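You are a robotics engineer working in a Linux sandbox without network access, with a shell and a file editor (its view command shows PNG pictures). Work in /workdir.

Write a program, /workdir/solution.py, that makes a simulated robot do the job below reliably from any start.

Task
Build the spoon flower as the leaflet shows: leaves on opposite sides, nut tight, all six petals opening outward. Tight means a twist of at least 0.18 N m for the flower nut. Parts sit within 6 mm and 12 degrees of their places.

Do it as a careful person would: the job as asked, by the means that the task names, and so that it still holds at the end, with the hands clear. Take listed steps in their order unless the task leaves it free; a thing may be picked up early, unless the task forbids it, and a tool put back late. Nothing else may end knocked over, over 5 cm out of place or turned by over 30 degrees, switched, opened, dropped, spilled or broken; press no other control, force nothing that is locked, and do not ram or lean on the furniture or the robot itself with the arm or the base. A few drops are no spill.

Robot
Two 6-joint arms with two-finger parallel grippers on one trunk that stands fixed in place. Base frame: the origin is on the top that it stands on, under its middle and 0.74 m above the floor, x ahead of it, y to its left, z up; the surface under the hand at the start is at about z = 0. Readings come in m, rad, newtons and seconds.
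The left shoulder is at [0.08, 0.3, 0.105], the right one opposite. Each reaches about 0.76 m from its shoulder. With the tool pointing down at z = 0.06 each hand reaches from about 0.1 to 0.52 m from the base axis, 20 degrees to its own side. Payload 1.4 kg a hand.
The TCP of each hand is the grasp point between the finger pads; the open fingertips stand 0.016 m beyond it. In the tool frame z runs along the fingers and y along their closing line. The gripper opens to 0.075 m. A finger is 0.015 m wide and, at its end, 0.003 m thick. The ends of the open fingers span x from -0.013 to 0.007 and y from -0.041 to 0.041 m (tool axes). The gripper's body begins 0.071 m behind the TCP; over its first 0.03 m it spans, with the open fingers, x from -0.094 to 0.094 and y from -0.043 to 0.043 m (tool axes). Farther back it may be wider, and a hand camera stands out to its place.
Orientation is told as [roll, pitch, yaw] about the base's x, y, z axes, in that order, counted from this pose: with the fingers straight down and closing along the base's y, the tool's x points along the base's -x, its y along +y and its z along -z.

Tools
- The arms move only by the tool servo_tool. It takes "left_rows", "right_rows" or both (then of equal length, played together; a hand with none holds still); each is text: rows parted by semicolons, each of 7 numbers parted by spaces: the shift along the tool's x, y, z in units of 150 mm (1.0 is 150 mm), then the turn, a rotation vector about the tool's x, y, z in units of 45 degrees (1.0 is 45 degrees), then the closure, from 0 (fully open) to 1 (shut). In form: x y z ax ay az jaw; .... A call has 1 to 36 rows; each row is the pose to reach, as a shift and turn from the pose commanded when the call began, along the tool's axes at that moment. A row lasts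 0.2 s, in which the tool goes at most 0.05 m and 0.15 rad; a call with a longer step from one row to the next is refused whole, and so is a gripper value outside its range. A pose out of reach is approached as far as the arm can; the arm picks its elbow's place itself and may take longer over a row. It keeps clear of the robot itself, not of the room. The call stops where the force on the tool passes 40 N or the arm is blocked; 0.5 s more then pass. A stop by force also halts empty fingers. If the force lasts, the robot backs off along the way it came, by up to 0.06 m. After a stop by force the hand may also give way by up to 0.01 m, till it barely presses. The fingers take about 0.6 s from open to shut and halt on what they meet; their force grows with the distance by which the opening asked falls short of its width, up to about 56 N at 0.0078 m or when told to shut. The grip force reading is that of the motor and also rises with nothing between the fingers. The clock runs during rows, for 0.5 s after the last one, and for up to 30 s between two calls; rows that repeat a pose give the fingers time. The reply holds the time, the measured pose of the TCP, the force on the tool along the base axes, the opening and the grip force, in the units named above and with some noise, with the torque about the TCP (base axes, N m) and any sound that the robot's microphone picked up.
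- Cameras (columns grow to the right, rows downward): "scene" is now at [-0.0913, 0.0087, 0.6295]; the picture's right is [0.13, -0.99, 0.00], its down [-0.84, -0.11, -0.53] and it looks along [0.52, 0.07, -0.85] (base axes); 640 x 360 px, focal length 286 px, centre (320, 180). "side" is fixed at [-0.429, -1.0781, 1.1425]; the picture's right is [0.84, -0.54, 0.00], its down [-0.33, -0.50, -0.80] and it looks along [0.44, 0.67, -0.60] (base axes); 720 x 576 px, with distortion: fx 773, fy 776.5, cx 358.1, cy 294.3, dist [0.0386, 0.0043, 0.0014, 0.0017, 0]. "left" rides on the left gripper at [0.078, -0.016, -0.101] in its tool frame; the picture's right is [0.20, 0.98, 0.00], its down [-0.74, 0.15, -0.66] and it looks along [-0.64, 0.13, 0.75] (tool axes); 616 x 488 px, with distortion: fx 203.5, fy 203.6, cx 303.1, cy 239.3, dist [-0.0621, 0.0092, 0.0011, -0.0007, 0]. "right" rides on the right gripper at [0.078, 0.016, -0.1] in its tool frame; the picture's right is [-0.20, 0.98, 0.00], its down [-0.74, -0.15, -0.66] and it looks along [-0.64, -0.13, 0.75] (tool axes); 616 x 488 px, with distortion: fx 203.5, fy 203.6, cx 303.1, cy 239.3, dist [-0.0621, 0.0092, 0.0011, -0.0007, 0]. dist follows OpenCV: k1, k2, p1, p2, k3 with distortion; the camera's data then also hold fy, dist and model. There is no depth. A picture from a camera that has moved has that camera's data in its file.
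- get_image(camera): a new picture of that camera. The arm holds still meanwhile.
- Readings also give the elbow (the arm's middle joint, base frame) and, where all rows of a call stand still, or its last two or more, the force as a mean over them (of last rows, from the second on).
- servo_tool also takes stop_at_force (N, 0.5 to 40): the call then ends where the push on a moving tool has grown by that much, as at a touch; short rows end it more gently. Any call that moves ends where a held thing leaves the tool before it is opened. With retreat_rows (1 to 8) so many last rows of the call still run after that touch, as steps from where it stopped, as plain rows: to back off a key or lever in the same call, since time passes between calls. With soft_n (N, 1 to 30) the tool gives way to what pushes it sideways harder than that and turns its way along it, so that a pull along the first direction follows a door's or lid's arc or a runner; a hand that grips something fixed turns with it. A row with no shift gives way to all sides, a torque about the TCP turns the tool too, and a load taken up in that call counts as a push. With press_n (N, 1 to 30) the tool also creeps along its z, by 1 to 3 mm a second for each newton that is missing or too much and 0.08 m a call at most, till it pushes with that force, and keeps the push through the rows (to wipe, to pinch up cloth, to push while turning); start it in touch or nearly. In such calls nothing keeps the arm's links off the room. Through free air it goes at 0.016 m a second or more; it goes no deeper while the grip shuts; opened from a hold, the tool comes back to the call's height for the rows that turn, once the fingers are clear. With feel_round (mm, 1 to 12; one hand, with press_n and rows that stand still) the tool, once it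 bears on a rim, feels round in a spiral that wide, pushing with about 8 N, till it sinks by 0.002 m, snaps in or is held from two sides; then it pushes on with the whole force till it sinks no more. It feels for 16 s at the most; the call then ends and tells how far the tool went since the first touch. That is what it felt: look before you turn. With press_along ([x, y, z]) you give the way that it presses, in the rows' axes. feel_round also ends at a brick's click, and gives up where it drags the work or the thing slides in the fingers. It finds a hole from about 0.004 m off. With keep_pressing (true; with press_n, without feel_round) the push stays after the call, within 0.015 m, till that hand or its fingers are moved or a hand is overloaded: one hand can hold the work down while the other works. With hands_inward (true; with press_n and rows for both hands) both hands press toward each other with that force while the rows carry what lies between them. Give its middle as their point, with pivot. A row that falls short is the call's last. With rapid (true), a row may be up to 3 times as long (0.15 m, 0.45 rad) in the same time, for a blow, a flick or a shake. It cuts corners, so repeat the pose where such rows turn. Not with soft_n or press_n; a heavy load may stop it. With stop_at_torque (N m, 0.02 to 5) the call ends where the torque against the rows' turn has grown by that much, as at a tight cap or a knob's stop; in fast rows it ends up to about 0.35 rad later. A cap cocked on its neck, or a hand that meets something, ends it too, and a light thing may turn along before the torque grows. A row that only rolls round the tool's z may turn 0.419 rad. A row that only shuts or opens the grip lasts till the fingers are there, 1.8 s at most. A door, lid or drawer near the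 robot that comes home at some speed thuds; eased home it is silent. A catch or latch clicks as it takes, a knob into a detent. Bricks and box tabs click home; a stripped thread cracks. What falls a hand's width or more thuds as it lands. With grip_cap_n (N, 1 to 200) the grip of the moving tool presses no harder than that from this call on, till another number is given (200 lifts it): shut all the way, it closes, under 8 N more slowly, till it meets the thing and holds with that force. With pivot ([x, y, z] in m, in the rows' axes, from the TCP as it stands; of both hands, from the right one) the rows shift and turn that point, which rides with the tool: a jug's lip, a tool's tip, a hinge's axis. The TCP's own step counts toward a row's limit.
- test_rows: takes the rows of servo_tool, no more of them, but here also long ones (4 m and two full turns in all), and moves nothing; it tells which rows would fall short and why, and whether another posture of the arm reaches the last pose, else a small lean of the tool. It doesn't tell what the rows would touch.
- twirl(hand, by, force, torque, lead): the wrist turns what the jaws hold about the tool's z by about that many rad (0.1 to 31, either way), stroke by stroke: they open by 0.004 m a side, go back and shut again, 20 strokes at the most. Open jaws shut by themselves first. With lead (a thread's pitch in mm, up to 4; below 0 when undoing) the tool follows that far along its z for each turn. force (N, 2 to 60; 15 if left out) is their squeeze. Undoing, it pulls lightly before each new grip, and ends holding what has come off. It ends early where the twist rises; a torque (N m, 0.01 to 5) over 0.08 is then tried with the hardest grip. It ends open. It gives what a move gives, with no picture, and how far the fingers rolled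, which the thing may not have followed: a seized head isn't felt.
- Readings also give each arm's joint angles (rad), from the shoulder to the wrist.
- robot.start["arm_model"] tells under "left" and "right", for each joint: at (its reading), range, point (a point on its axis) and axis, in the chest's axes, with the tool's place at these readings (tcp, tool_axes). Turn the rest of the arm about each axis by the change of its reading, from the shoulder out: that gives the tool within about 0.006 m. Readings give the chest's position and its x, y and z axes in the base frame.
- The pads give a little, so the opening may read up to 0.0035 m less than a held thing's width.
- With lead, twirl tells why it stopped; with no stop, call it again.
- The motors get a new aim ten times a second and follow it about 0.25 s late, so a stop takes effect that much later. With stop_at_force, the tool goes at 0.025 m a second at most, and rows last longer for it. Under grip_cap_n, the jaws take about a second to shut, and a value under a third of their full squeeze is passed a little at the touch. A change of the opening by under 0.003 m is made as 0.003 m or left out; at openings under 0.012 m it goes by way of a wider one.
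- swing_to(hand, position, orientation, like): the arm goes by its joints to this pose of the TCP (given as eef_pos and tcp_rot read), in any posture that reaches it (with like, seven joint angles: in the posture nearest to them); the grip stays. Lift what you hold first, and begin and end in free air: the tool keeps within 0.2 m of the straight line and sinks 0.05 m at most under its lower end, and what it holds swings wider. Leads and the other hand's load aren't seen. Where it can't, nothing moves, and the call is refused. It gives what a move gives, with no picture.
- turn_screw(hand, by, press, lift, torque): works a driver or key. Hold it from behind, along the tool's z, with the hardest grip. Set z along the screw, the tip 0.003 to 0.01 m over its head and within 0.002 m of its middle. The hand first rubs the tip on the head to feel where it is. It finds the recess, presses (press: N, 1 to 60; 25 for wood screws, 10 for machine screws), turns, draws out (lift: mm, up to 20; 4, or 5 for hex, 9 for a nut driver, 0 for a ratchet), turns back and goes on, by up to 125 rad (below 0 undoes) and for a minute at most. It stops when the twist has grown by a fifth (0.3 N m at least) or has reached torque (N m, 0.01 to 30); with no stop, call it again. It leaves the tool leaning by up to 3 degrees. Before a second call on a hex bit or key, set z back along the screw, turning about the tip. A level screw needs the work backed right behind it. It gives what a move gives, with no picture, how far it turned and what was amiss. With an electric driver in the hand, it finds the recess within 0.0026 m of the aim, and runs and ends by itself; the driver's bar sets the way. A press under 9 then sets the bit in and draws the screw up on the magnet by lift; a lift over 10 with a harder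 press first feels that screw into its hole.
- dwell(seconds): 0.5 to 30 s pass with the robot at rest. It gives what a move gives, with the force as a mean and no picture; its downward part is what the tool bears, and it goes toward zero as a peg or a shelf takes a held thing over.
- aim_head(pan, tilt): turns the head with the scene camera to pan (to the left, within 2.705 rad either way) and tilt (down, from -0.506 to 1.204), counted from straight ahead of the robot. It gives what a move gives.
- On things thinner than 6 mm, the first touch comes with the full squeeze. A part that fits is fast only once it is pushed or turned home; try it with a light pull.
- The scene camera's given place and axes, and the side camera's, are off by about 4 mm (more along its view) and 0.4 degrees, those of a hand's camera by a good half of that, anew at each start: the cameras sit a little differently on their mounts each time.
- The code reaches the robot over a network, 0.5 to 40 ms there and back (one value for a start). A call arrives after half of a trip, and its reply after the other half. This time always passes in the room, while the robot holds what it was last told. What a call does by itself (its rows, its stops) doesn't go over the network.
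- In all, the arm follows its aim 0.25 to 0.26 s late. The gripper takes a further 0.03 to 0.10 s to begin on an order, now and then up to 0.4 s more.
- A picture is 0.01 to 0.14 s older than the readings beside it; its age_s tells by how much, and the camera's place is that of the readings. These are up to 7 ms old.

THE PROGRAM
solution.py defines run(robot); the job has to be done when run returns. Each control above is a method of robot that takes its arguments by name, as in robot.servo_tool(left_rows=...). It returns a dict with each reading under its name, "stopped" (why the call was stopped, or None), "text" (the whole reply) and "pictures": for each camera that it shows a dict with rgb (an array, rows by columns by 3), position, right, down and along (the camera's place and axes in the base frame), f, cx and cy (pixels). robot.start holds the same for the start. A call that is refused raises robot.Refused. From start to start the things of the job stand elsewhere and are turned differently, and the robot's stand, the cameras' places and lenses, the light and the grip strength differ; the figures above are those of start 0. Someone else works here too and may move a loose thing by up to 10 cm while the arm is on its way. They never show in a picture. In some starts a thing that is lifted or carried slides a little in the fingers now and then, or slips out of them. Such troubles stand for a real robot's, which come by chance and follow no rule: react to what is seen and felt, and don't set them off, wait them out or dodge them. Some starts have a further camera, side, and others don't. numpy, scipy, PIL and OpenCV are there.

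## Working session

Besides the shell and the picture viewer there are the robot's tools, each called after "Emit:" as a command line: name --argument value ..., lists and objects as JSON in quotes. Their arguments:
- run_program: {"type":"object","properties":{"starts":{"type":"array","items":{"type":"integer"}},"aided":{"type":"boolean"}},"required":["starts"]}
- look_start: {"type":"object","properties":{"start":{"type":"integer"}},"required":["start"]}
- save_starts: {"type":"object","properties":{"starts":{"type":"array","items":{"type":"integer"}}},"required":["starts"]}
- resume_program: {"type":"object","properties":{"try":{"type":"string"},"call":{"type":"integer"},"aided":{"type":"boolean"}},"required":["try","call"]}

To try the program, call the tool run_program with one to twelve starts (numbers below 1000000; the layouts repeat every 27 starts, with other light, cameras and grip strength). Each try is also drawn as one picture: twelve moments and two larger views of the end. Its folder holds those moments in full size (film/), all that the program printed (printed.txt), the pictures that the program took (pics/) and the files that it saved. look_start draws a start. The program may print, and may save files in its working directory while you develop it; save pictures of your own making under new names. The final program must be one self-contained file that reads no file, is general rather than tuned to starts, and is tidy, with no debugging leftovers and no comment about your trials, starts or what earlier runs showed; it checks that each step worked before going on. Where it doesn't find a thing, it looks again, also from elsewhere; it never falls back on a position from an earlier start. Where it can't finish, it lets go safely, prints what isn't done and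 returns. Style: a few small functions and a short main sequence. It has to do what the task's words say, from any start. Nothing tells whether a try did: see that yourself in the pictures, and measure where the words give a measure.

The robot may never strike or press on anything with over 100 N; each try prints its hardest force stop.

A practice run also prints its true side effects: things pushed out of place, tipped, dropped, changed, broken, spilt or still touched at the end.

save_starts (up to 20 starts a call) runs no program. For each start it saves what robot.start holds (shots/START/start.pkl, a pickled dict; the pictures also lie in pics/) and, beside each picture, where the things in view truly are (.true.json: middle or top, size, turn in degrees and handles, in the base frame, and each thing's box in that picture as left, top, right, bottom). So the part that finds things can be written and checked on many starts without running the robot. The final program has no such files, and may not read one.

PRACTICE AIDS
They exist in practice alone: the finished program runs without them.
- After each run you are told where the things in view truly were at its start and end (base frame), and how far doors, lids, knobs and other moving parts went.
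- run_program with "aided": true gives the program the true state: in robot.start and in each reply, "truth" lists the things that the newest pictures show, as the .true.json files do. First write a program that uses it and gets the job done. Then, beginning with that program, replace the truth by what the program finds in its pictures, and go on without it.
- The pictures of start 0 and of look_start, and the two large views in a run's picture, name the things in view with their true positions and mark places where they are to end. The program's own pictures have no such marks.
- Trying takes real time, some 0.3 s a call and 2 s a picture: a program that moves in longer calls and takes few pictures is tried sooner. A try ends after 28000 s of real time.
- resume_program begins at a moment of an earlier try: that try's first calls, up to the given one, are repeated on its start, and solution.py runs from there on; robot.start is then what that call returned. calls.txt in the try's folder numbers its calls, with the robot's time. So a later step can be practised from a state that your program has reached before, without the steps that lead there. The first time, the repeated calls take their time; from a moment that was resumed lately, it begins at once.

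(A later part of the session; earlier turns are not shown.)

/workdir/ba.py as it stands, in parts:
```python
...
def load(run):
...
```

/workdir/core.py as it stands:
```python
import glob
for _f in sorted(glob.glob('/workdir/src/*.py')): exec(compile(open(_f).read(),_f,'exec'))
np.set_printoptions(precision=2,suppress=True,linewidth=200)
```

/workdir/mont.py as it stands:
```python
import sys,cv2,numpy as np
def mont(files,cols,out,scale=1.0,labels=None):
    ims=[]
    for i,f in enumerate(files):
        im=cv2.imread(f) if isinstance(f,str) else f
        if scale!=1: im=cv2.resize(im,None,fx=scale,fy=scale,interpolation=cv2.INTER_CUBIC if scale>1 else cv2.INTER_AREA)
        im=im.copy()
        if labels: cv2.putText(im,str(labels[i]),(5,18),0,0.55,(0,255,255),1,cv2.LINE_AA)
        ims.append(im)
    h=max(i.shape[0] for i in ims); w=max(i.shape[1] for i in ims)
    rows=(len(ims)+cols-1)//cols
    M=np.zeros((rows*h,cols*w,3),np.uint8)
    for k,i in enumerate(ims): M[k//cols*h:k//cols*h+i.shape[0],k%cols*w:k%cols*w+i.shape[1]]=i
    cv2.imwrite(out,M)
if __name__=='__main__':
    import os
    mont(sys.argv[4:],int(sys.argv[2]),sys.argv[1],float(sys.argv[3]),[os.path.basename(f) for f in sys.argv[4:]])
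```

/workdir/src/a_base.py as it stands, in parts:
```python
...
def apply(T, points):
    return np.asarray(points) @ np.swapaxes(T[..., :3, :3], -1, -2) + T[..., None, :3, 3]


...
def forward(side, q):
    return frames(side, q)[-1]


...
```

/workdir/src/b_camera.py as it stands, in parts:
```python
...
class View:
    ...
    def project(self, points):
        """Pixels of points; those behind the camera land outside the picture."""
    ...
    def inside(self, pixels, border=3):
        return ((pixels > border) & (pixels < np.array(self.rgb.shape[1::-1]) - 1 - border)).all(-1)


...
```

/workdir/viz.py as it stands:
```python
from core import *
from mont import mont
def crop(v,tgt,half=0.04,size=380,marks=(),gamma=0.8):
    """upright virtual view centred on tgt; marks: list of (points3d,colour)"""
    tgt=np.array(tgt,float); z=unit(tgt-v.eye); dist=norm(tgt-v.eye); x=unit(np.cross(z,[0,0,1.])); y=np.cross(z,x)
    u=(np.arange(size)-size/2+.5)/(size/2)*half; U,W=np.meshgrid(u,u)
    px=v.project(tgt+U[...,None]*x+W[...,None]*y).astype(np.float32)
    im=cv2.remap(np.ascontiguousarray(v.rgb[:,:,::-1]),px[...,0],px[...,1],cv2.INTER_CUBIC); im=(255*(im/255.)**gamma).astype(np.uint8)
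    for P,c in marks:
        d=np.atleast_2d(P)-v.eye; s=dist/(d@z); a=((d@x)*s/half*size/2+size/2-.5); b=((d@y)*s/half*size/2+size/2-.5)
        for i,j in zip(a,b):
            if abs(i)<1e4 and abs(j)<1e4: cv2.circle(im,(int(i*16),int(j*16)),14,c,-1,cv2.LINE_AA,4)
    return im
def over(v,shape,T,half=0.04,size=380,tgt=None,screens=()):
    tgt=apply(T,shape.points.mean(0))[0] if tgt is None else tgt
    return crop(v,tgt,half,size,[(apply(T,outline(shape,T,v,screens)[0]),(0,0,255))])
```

View /workdir/v/a.png

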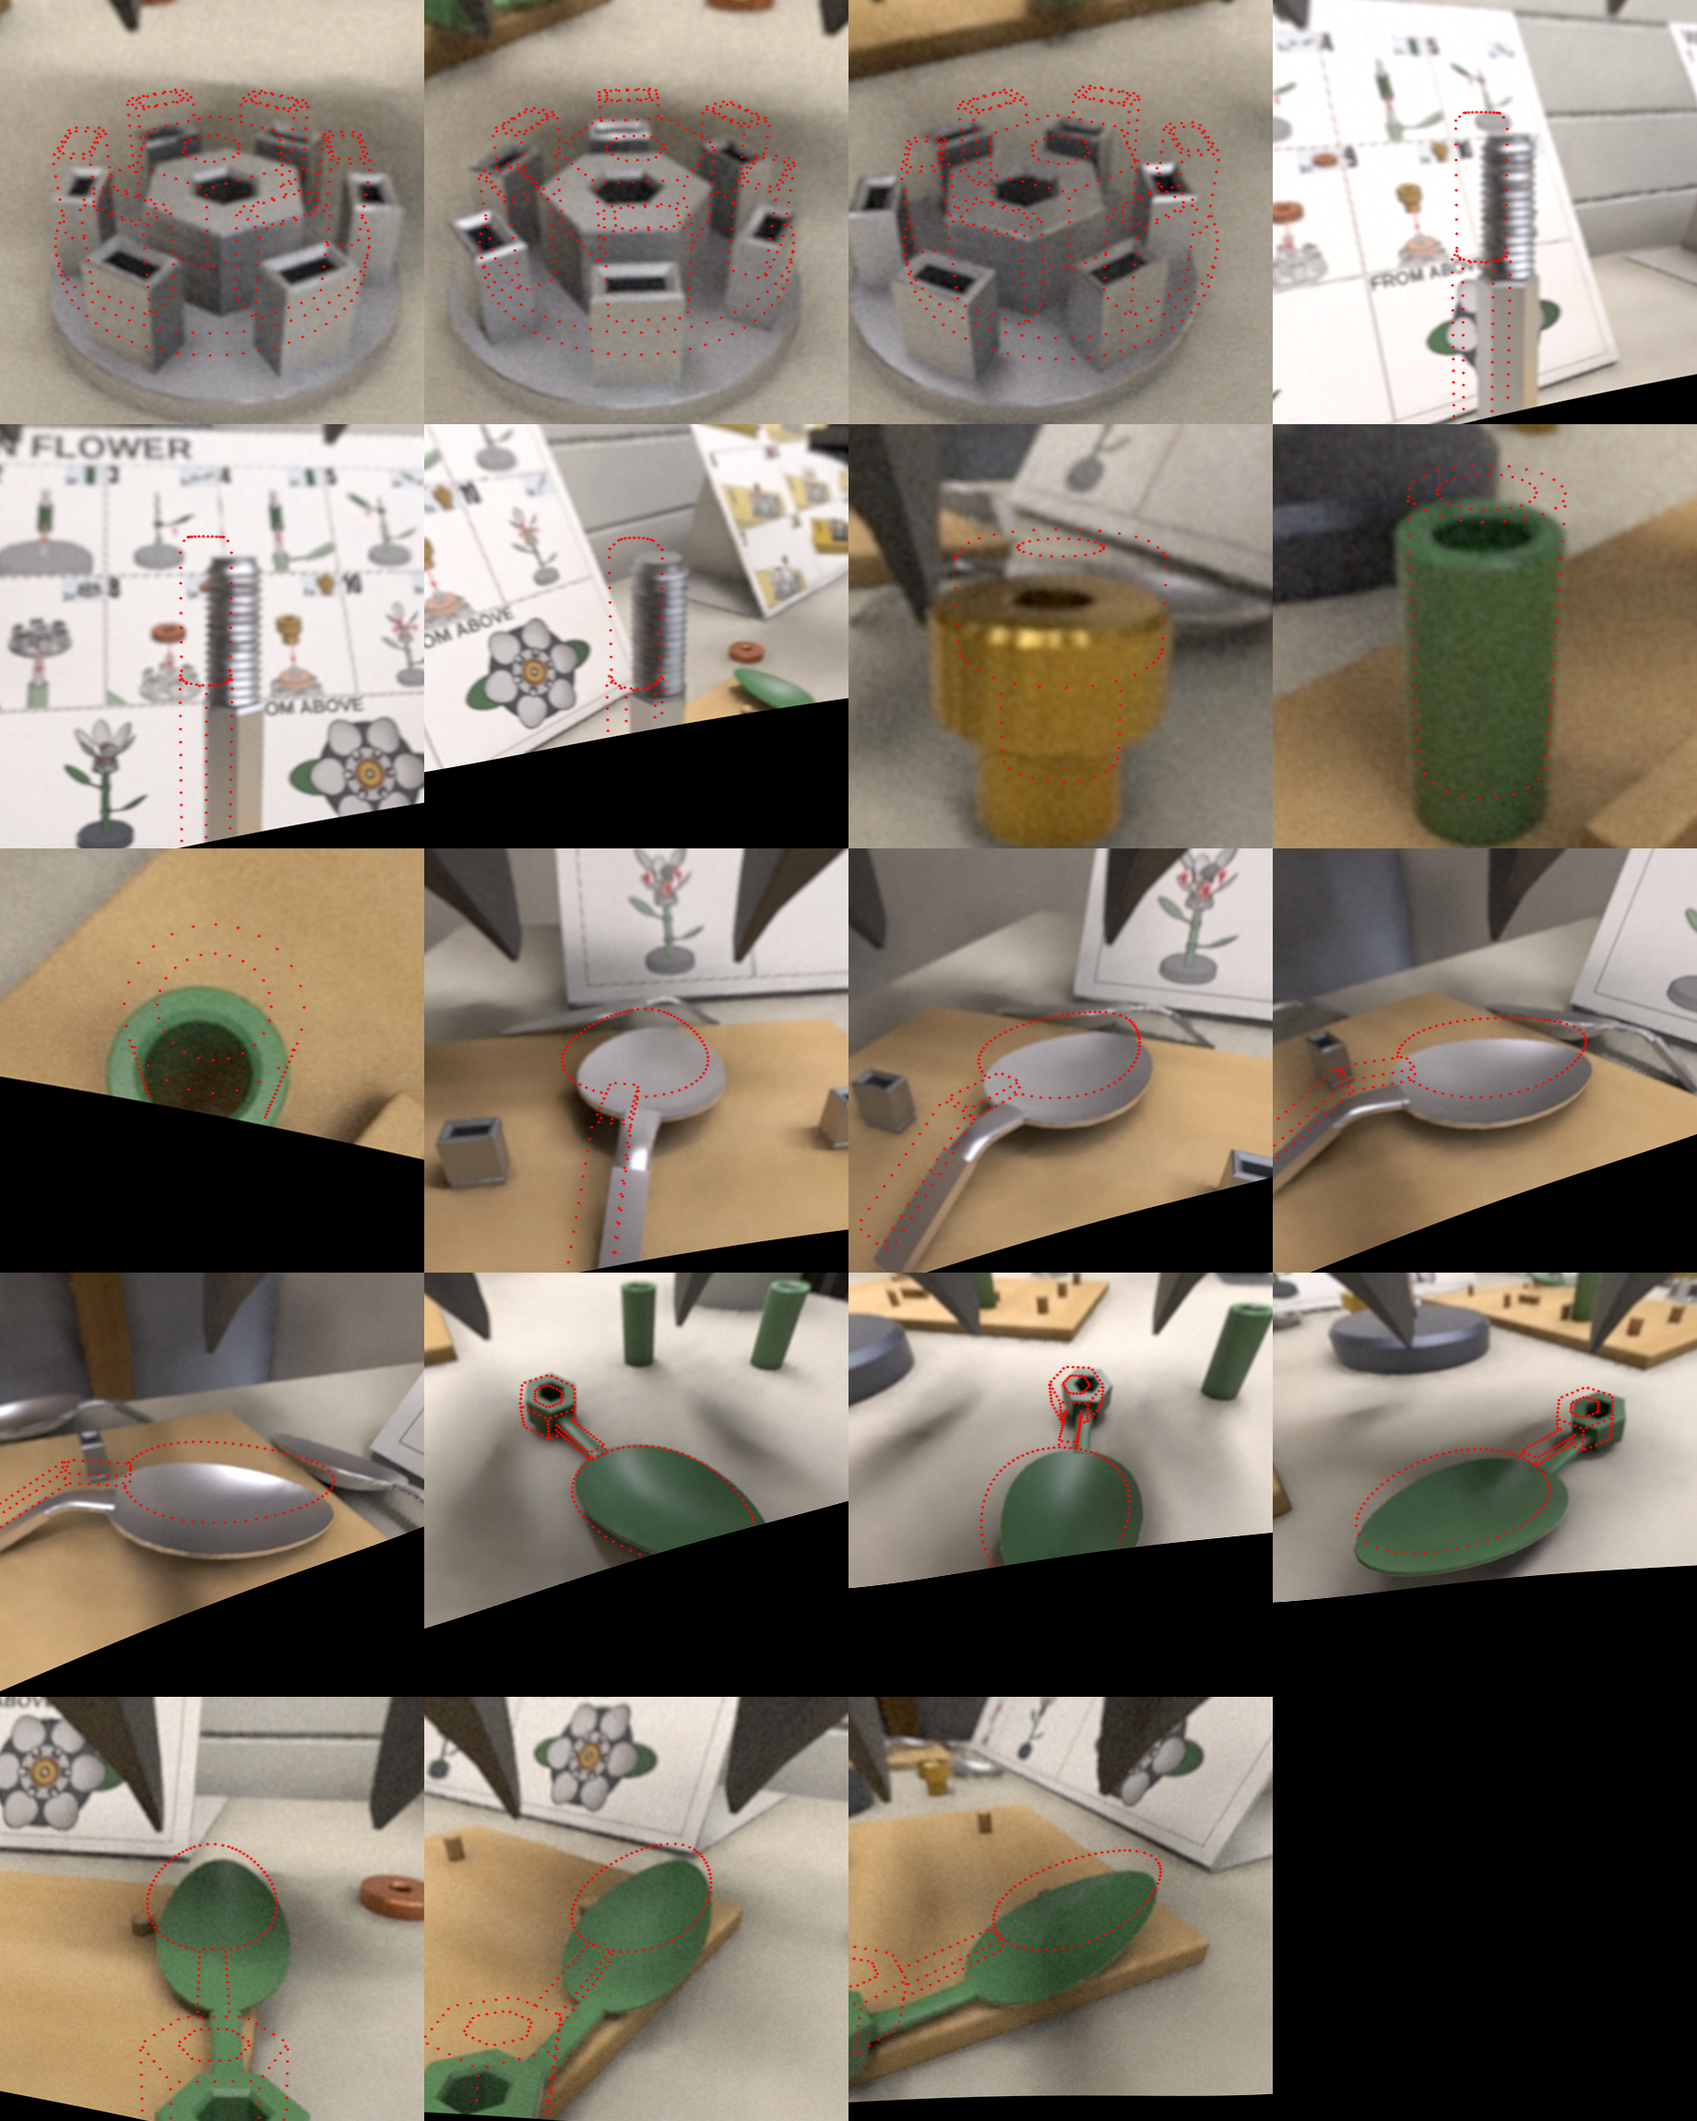

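```bash
cd /workdir; cat > t1.py <<'E'
from viz import *
from old_views import FakeArm
import pickle
arms,V,X=pickle.load(open('cal25.pkl','rb'))
m=(X[:,2]<0.02)&(X[:,2]>-0.02)&(X[:,0]>0.1)&(X[:,0]<0.53)&(abs(X[:,1])<0.4)
print(np.histogram(X[m,2]/MM,np.arange(-20,20,2)))
for v in V[70::3]: print(v.i,v.noise/DEG,(v.eye-apply(forward(v.arm.side,v.q),MOUNT[v.arm.side][:3,3])[0])/MM)
ims=[]
for tgt,h in(([0.36,0.095,0.189],0.02),([0.462,0.095,0.026],0.03),([0.304,-0.023,0.046],0.03)):
    vs=sorted([v for v in V[:70] if v.inside(v.project(np.array(tgt)),30)],key=lambda v:norm(v.eye-tgt))[:6]
    ims+=[crop(v,tgt,h,260,[(np.array(tgt),(0,0,255))]) for v in vs]; print([(v.arm.side,(v.eye-tgt).round(2)) for v in vs])
mont(ims,6,'v/a.png')
E
python3 t1.py
```

```text
(array([ 1,  1,  0,  2,  4,  6,  8, 14, 13, 19, 29, 42, 39, 47, 32, 42, 35, 27, 28]), array([-20, -18, -16, -14, -12, -10,  -8,  -6,  -4,  -2,   0,   2,   4,   6,   8,  10,  12,  14,  16,  18]))
7 [0. 0. 0. 0. 0. 0.] [-4.17  1.76  3.56]
21 [-0.04 -0.02  0.03  0.12  0.07  0.04] [-2.12 -9.57 -1.63]
33 [0. 0. 0. 0. 0. 0.] [ 0.23 -2.21 -3.47]
47 [-0.04 -0.02 -0.01  0.04 -0.04  0.01] [-3.46 -4.89 -1.75]
63 [ 0.04  0.02  0.    0.04 -0.02 -0.01] [-9.64  2.56 -3.98]
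77 [ 0.02  0.   -0.    0.01 -0.01 -0.03] [-5.88 -2.39 -5.85]
91 [ 0.08  0.    0.    0.02 -0.1  -0.13] [-11.54  -2.92  -6.44]
[('left', array([-0.05,  0.08,  0.07])), ('left', array([-0.07,  0.05,  0.09])), ('left', array([-0.11,  0.03,  0.11])), ('left', array([-0.19,  0.01,  0.12])), ('left', array([-0.21,  0.1 ,  0.05])), ('left', array([-0.19,  0.14,  0.05]))]
[('left', array([-0.15,  0.08,  0.24])), ('left', array([-0.15,  0.17,  0.2 ])), ('left', array([-0.17,  0.05,  0.25])), ('right', array([-0.14, -0.22,  0.22])), ('left', array([-0.11,  0.25,  0.21])), ('left', array([-0.21,  0.03,  0.27]))]
[('right', array([-0.16, -0.12,  0.19])), ('right', array([-0.04, -0.19,  0.2 ])), ('right', array([-0.04, -0.16,  0.24])), ('right', array([-0.09, -0.14,  0.25])), ('right', array([-0.2 , -0.03,  0.23])), ('right', array([-0.11, -0.19,  0.24]))]
```

View /workdir/v/a.png

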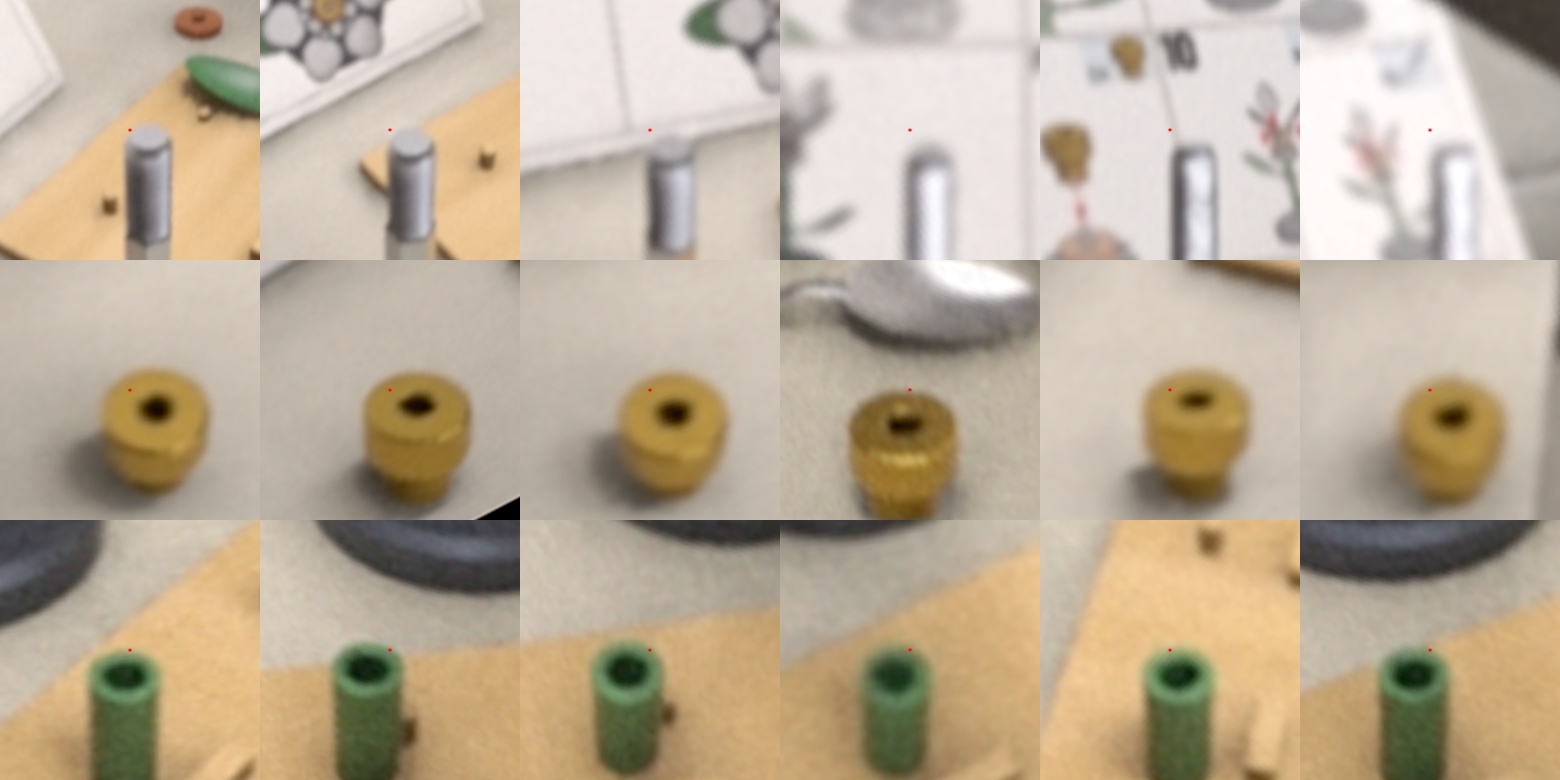

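```bash
cd /workdir && ls && wc -l src/*.py *.py
```

```text
__pycache__
ba.py
build.py
cal25.pkl
core.py
crops.py
dev.py
fiterr.py
grip_view.py
kin.py
lib0.py
mont.py
old_views.py
pics
runs
shapefit.py
shots
solution.py
src
start0
t1.py
truth.py
v
viz.py
  127 src/a_base.py
  157 src/b_camera.py
   74 src/c_shapes.py
   67 src/d_fit.py
   82 ba.py
    6 build.py
    3 core.py
   20 crops.py
   50 dev.py
   36 fiterr.py
   16 grip_view.py
   47 kin.py
   19 lib0.py
   17 mont.py
   28 old_views.py
   44 shapefit.py
   25 solution.py
   12 t1.py
   12 truth.py
   16 viz.py
  858 total
```

```bash
cd /workdir && cat src/a_base.py src/b_camera.py
```

```text
"""Builds the spoon flower of the leaflet."""
import functools
import itertools

import cv2
import numpy as np
from scipy import sparse
from scipy.spatial import ConvexHull
from scipy.spatial.transform import Rotation

MM, DEG = 0.001, np.pi / 180
RNG = np.random.default_rng(0)


class Failed(Exception):
    """A step did not work."""


# ---------------------------------------------------------------- poses: 4 x 4 matrices or stacks of them

def shift(x=0.0, y=0.0, z=0.0):
    xyz = np.stack(np.broadcast_arrays(x, y, z), -1)
    T = np.tile(np.eye(4), xyz.shape[:-1] + (1, 1))
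    T[..., :3, 3] = xyz
    return T


def turn(axis, angle):
    i, j = {"x": (1, 2), "y": (2, 0), "z": (0, 1)}[axis]
    T = np.tile(np.eye(4), np.shape(angle) + (1, 1))
    T[..., i, i] = T[..., j, j] = np.cos(angle)
    T[..., j, i], T[..., i, j] = np.sin(angle), -np.sin(angle)
    return T


def twist(v):
    """The pose with shift v[:3] and rotation vector v[3:]."""
    T = shift(*v[:3])
    T[:3, :3] = Rotation.from_rotvec(v[3:]).as_matrix()
    return T


def untwist(T):
    return np.r_[T[:3, 3], Rotation.from_matrix(T[:3, :3]).as_rotvec()]


def apply(T, points):
    return np.asarray(points) @ np.swapaxes(T[..., :3, :3], -1, -2) + T[..., None, :3, 3]


def unit(v):
    return v / (np.linalg.norm(v, axis=-1, keepdims=True) + 1e-12)


def wrap(angle, period=2 * np.pi):
    return (angle + period / 2) % period - period / 2


def heading(v):
    return np.arctan2(v[..., 1], v[..., 0])


inv, norm = np.linalg.inv, np.linalg.norm
DOWN = turn("y", np.pi)


def pointing(yaw, tilt):
    """A hand with level closing line whose fingers lean from straight down toward yaw."""
    return turn("z", yaw) @ turn("y", -np.asarray(tilt)) @ DOWN


# ---------------------------------------------------------------- kinematics

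SHOULDER = {"left": np.array([0.06, 0.3, 0.105]), "right": np.array([0.06, -0.3, 0.105])}
LINKS = [shift(x=0.02), shift(z=0.264), shift(-0.06, 0, 0.245), shift(z=0.074), shift(), shift(0.044, 0, 0.1662)]
AXES = "zyyyxz"
LOW = np.array([-2.5, -1.535, 0.36, -1.535, -1.535, -2.059])
HIGH = np.array([2.5, 2.059, 3.054, 1.535, 1.535, 2.059])


def frames(side, q):
    """The frames of the six joints and of the tool."""
    T, out = shift(*SHOULDER[side]), []
    for j in range(6):
        out.append(T @ turn(AXES[j], q[..., j]))
        T = out[-1] @ LINKS[j]
    return out + [T]


def forward(side, q):
    return frames(side, q)[-1]


def backward(side, T):
    """Joint angles for tool poses; out of reach they lie outside the limits."""
    wrist = (T @ inv(LINKS[5]))[..., :3, 3] - SHOULDER[side]
    base = heading(wrist)
    M = turn("z", -base) @ T
    pitch = wrap(np.arctan2(M[..., 0, 2], M[..., 2, 2]) - 2) + 2
    r = np.hypot(wrist[..., 0], wrist[..., 1]) - 0.02 - 0.074 * np.sin(pitch)
    z = wrist[..., 2] - 0.074 * np.cos(pitch)
    upper, fore = 0.264, np.hypot(0.245, 0.06)
    bend = np.arccos(np.clip((r * r + z * z - upper ** 2 - fore ** 2) / (2 * upper * fore), -1, 1))
    lean = np.arctan2(r, z) - np.arctan2(fore * np.sin(bend), upper + fore * np.cos(bend))
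    elbow = bend + np.arctan2(0.06, 0.245)
    return np.stack([base, lean, elbow, pitch - lean - elbow, -np.arcsin(np.clip(M[..., 1, 2], -1, 1)),
                     np.arctan2(M[..., 1, 0], M[..., 1, 1])], -1)


def slack(q):
    """How far the joints are from their limits."""
    return np.minimum(q - LOW, HIGH - q).min(-1)


def jacobian(side, q, point):
    """Motion (shift of the point, turn) of the hand for each joint."""
    axes = [(F[:3, "xyz".index(a)], F[:3, 3]) for F, a in zip(frames(side, q), AXES)]
    return np.array([np.r_[np.cross(a, point - o), a] for a, o in axes]).T


def sag(side, q):
    """The pattern in which the joints give under the arm's weight."""
    F = frames(side, q)
    masses = [(1.4, 1, F[1] @ shift(z=0.13)), (1.0, 2, F[2] @ shift(-0.03, 0, 0.12)), (0.8, 3, F[4]),
              (0.8, 5, F[5] @ shift(0.015, 0, 0.08))]
    torque = sum(-9.81 * m * jacobian(side, q, T[:3, 3])[2] * (np.arange(6) <= last) for m, last, T in masses)
    return torque * np.array([0, 0.05, 0.1, 0.25, 0.7, 0]) * DEG
# ---------------------------------------------------------------- cameras and their calibration

MOUNT = {"left": twist([0.07816, -0.01608, -0.10106, -0.59919, -0.48825, 1.30391]),
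         "right": twist([0.07807, 0.01617, -0.10019, -0.51501, -0.63256, 1.68987])}
# An arm's errors: six joint zeros, six plays, the sag, six figures for the camera's seat.
ERROR_MEAN = np.r_[np.zeros(6), np.array([0.1, 0.03, 0.04, 0.08, 0.2, 0.25]) * DEG, 1, np.zeros(6)]
ERROR_SPREAD = np.r_[np.array([1, 1, 1, 1.3, 1.3, 2, 0.06, 0.03, 0.04, 0.06, 0.15, 0.2]) * DEG, 0.4,
                     [2 * MM] * 3, [0.25 * DEG] * 3]
JOINT_NOISE = np.array([0.06, 0.04, 0.05, 0.08, 0.12, 0.15]) * DEG


def joint_errors(side, q, play):
    """The matrix that turns an arm's errors into true minus read joint angles."""
    return np.c_[np.eye(6), -np.diag(play), sag(side, q), np.zeros((6, 6))]


class View:
    """A picture and the pose of its camera."""

    def __init__(self, picture, arm=None):
        self.rgb, self.arm = picture["rgb"], arm
        self.f = np.array([picture["f"], picture.get("fy", picture["f"])])
        self.centre = np.array([picture["cx"], picture["cy"]])
        self.dist = np.array(picture.get("dist", np.zeros(5)), float)
        self.T = shift(*picture["position"])
        self.T[:3, :3] = Rotation.from_matrix(np.c_[picture["right"], picture["down"], picture["along"]]).as_matrix()
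        if arm:
            self.q = backward(arm.side, self.T @ inv(MOUNT[arm.side]))
            self.errors = joint_errors(arm.side, self.q, arm.play)
            self.gap, self.noise = arm.gap, np.zeros(6)
            self.place()

    def place(self):
        self.hand = forward(self.arm.side, self.q + self.errors @ self.arm.errors + self.noise)
        self.T = self.hand @ self.arm.mount()

    @property
    def eye(self):
        return self.T[:3, 3]

    def project(self, points):
        """Pixels of points; those behind the camera land outside the picture."""
        P = (points - self.eye) @ self.T[:3, :3]
        z = np.maximum(P[..., 2], 1e-4)
        x, y = np.clip(P[..., 0] / z, -2.5, 2.5), np.clip(P[..., 1] / z, -2.5, 2.5)
        k1, k2, p1, p2, k3 = self.dist
        r = x * x + y * y
        return np.stack([x * k + 2 * p1 * x * y + p2 * (r + 2 * x * x),
                         y * k + 2 * p2 * x * y + p1 * (r + 2 * y * y)], -1) * self.f + self.centre

    def flat(self, pixels):
        """Pixels as undistorted points at unit depth."""
        points = ((pixels - self.centre) / self.f).reshape(-1, 1, 2)
        return cv2.undistortPointsIter(points, np.eye(3), self.dist, None, None, (3, 30, 1e-9))[:, 0]

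    def rays(self, pixels):
        return unit(np.c_[self.flat(pixels), np.ones(len(pixels))]) @ self.T[:3, :3].T

    def inside(self, pixels, border=3):
        return ((pixels > border) & (pixels < np.array(self.rgb.shape[1::-1]) - 1 - border)).all(-1)


def describe(view):
    """Keypoints of all that is not the camera's own hand."""
    grey = cv2.cvtColor(view.rgb, cv2.COLOR_RGB2GRAY)
    mask = np.full_like(grey, 255)
    for solid in hand_solids(view.gap):
        outline = cv2.convexHull(view.project(apply(view.hand, solid.points)).astype(np.int32))
        cv2.fillConvexPoly(mask, outline, 0)
    keys, words = cv2.SIFT_create(1200, contrastThreshold=0.012).detectAndCompute(grey, cv2.erode(mask, np.ones((21, 21))))
    view.keys = view.flat(np.array([k.pt for k in keys]) - 0.25)
    view.words = np.sqrt(words / words.sum(1, keepdims=True))


def match(a, b):
    """Index pairs of the keypoints that two views share."""
    likeness = a.words @ b.words.T
    j, top = likeness.argmax(1), np.partition(likeness, -2, 1)[:, -2:]
    i = np.flatnonzero((1 - top[:, 1] < 0.6 * (1 - top[:, 0])) & (likeness.argmax(0)[j] == np.arange(len(j))))
    if len(i) < 15:
        return []
    fits = cv2.findEssentialMat(a.keys[i], b.keys[j[i]], np.eye(3), cv2.USAC_MAGSAC, 0.999, 0.7 / a.f[0])[1]
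    i = i[:0] if fits is None else i[fits[:, 0] > 0]
    return list(zip(i, j[i])) if len(i) >= 12 else []


def meet(eyes, rays):
    """The point nearest to all rays."""
    across = np.eye(3) - rays[:, :, None] * rays[:, None, :]
    return np.linalg.solve(across.sum(0) + 1e-9 * np.eye(3), np.einsum("nij,nj->i", across, eyes))


def landmarks(views):
    """Points seen in three or more views, and the rows (view, point, x, y) of their sightings."""
    for view in views:
        describe(view)
    start = np.cumsum([0] + [len(v.keys) for v in views])
    pairs = np.array([(start[a] + i, start[b] + j) for a, b in itertools.combinations(range(len(views)), 2)
                      if views[a].T[:3, 2] @ views[b].T[:3, 2] > 0.4 for i, j in match(views[a], views[b])])
    graph = sparse.coo_matrix((np.ones(len(pairs)), pairs.T), (start[-1], start[-1]))
    label = sparse.csgraph.connected_components(graph, directed=False)[1]
    owner = np.repeat(np.arange(len(views)), np.diff(start))
    keys, T = np.vstack([v.keys for v in views]), np.array([v.T for v in views])[owner]
    rays = unit(np.einsum("nij,nj->ni", T[:, :3, :3], np.c_[keys, np.ones(len(keys))]))
    points, seen = [], []
    for group in np.flatnonzero(np.bincount(label) >= 3):
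        k = np.flatnonzero(label == group)
        point = meet(T[k, :3, 3], rays[k])
        ahead = (unit(point - T[k, :3, 3]) * rays[k]).sum(1).min() > 0.98
        if len(set(owner[k])) == len(k) and ahead and norm(point) < 3 and (rays[k] @ rays[k].T).min() < np.cos(0.08):
            seen += [(owner[i], len(points), *keys[i]) for i in k]
            points.append(point)
    return np.array(points), np.array(seen)


def blocks(values, columns, width):
    """A sparse matrix with one block of values in each block row."""
    return sparse.bsr_matrix((values, columns, np.arange(len(values) + 1)),
                             (len(values) * values.shape[1], width * values.shape[2])).tocsr()


def calibrate(arms, views):
    """Finds the arms' errors by bundle adjustment and returns the median miss in pixels."""
    points, seen = landmarks(views)
    cam, pt, n, m = seen[:, 0].astype(int), seen[:, 1].astype(int), len(views), len(ERROR_MEAN)
    weight = 1 / np.r_[np.tile(ERROR_SPREAD, len(arms)), np.tile(JOINT_NOISE, n)] ** 2
    for step in range(30):
        T = np.array([v.T for v in views])[cam]
        reach = points[pt] - T[:, :3, 3]
        P = np.einsum("nji,nj->ni", T[:, :3, :3], reach)
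        z, f = np.maximum(P[:, 2:], 0.02), views[0].f[0] / 0.3
        miss = (P[:, :2] / z - seen[:, 2:]) * f
        trust = 1 / np.sqrt(1 + (miss ** 2).sum(1, keepdims=True) / max(1.5, 40 * 0.8 ** step) ** 2)
        J = (np.eye(3)[:2] - (P[:, :2] / z)[:, :, None] * [0, 0, 1]) * (f * trust / z)[:, :, None]
        J = J @ np.swapaxes(T[:, :3, :3], 1, 2)
        motion = np.zeros((n, 6, len(weight)))
        for k, v in enumerate(views):
            joints, first = jacobian(v.arm.side, v.q, v.eye), m * arms.index(v.arm)
            motion[k, :, first:first + m] = joints @ v.errors
            motion[k, :, first + m - 6:first + m] = np.kron(np.eye(2), v.T[:3, :3])
            motion[k, :, m * len(arms) + 6 * k:][:, :6] = joints
        A, B = blocks(np.dstack([-J, np.cross(J, reach[:, None])]), cam, n), blocks(J, pt, len(points))
        own = np.tile(300 * np.eye(3), (len(points), 1, 1))
        np.add.at(own, pt, np.swapaxes(J, 1, 2) @ J)
        C, W, r = blocks(inv(own), np.arange(len(points)), len(points)), A.T @ B, (miss * trust).ravel()
        M = motion.reshape(6 * n, -1)
        state = np.concatenate([a.errors - ERROR_MEAN for a in arms] + [v.noise for v in views])
        change = -np.linalg.solve(M.T @ (A.T @ A - W @ C @ W.T).toarray() @ M + np.diag(weight),
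                                  M.T @ (A.T @ r - W @ (C @ (B.T @ r))) + weight * state)
        points -= (C @ (B.T @ r + W.T @ (M @ change))).reshape(-1, 3)
        for k, arm in enumerate(arms):
            arm.errors = arm.errors + change[m * k:m * k + m]
        for view, noise in zip(views, change[m * len(arms):].reshape(n, 6)):
            view.noise = view.noise + noise
            view.place()
    return np.median(norm(miss, axis=1)) * 0.3, points
```

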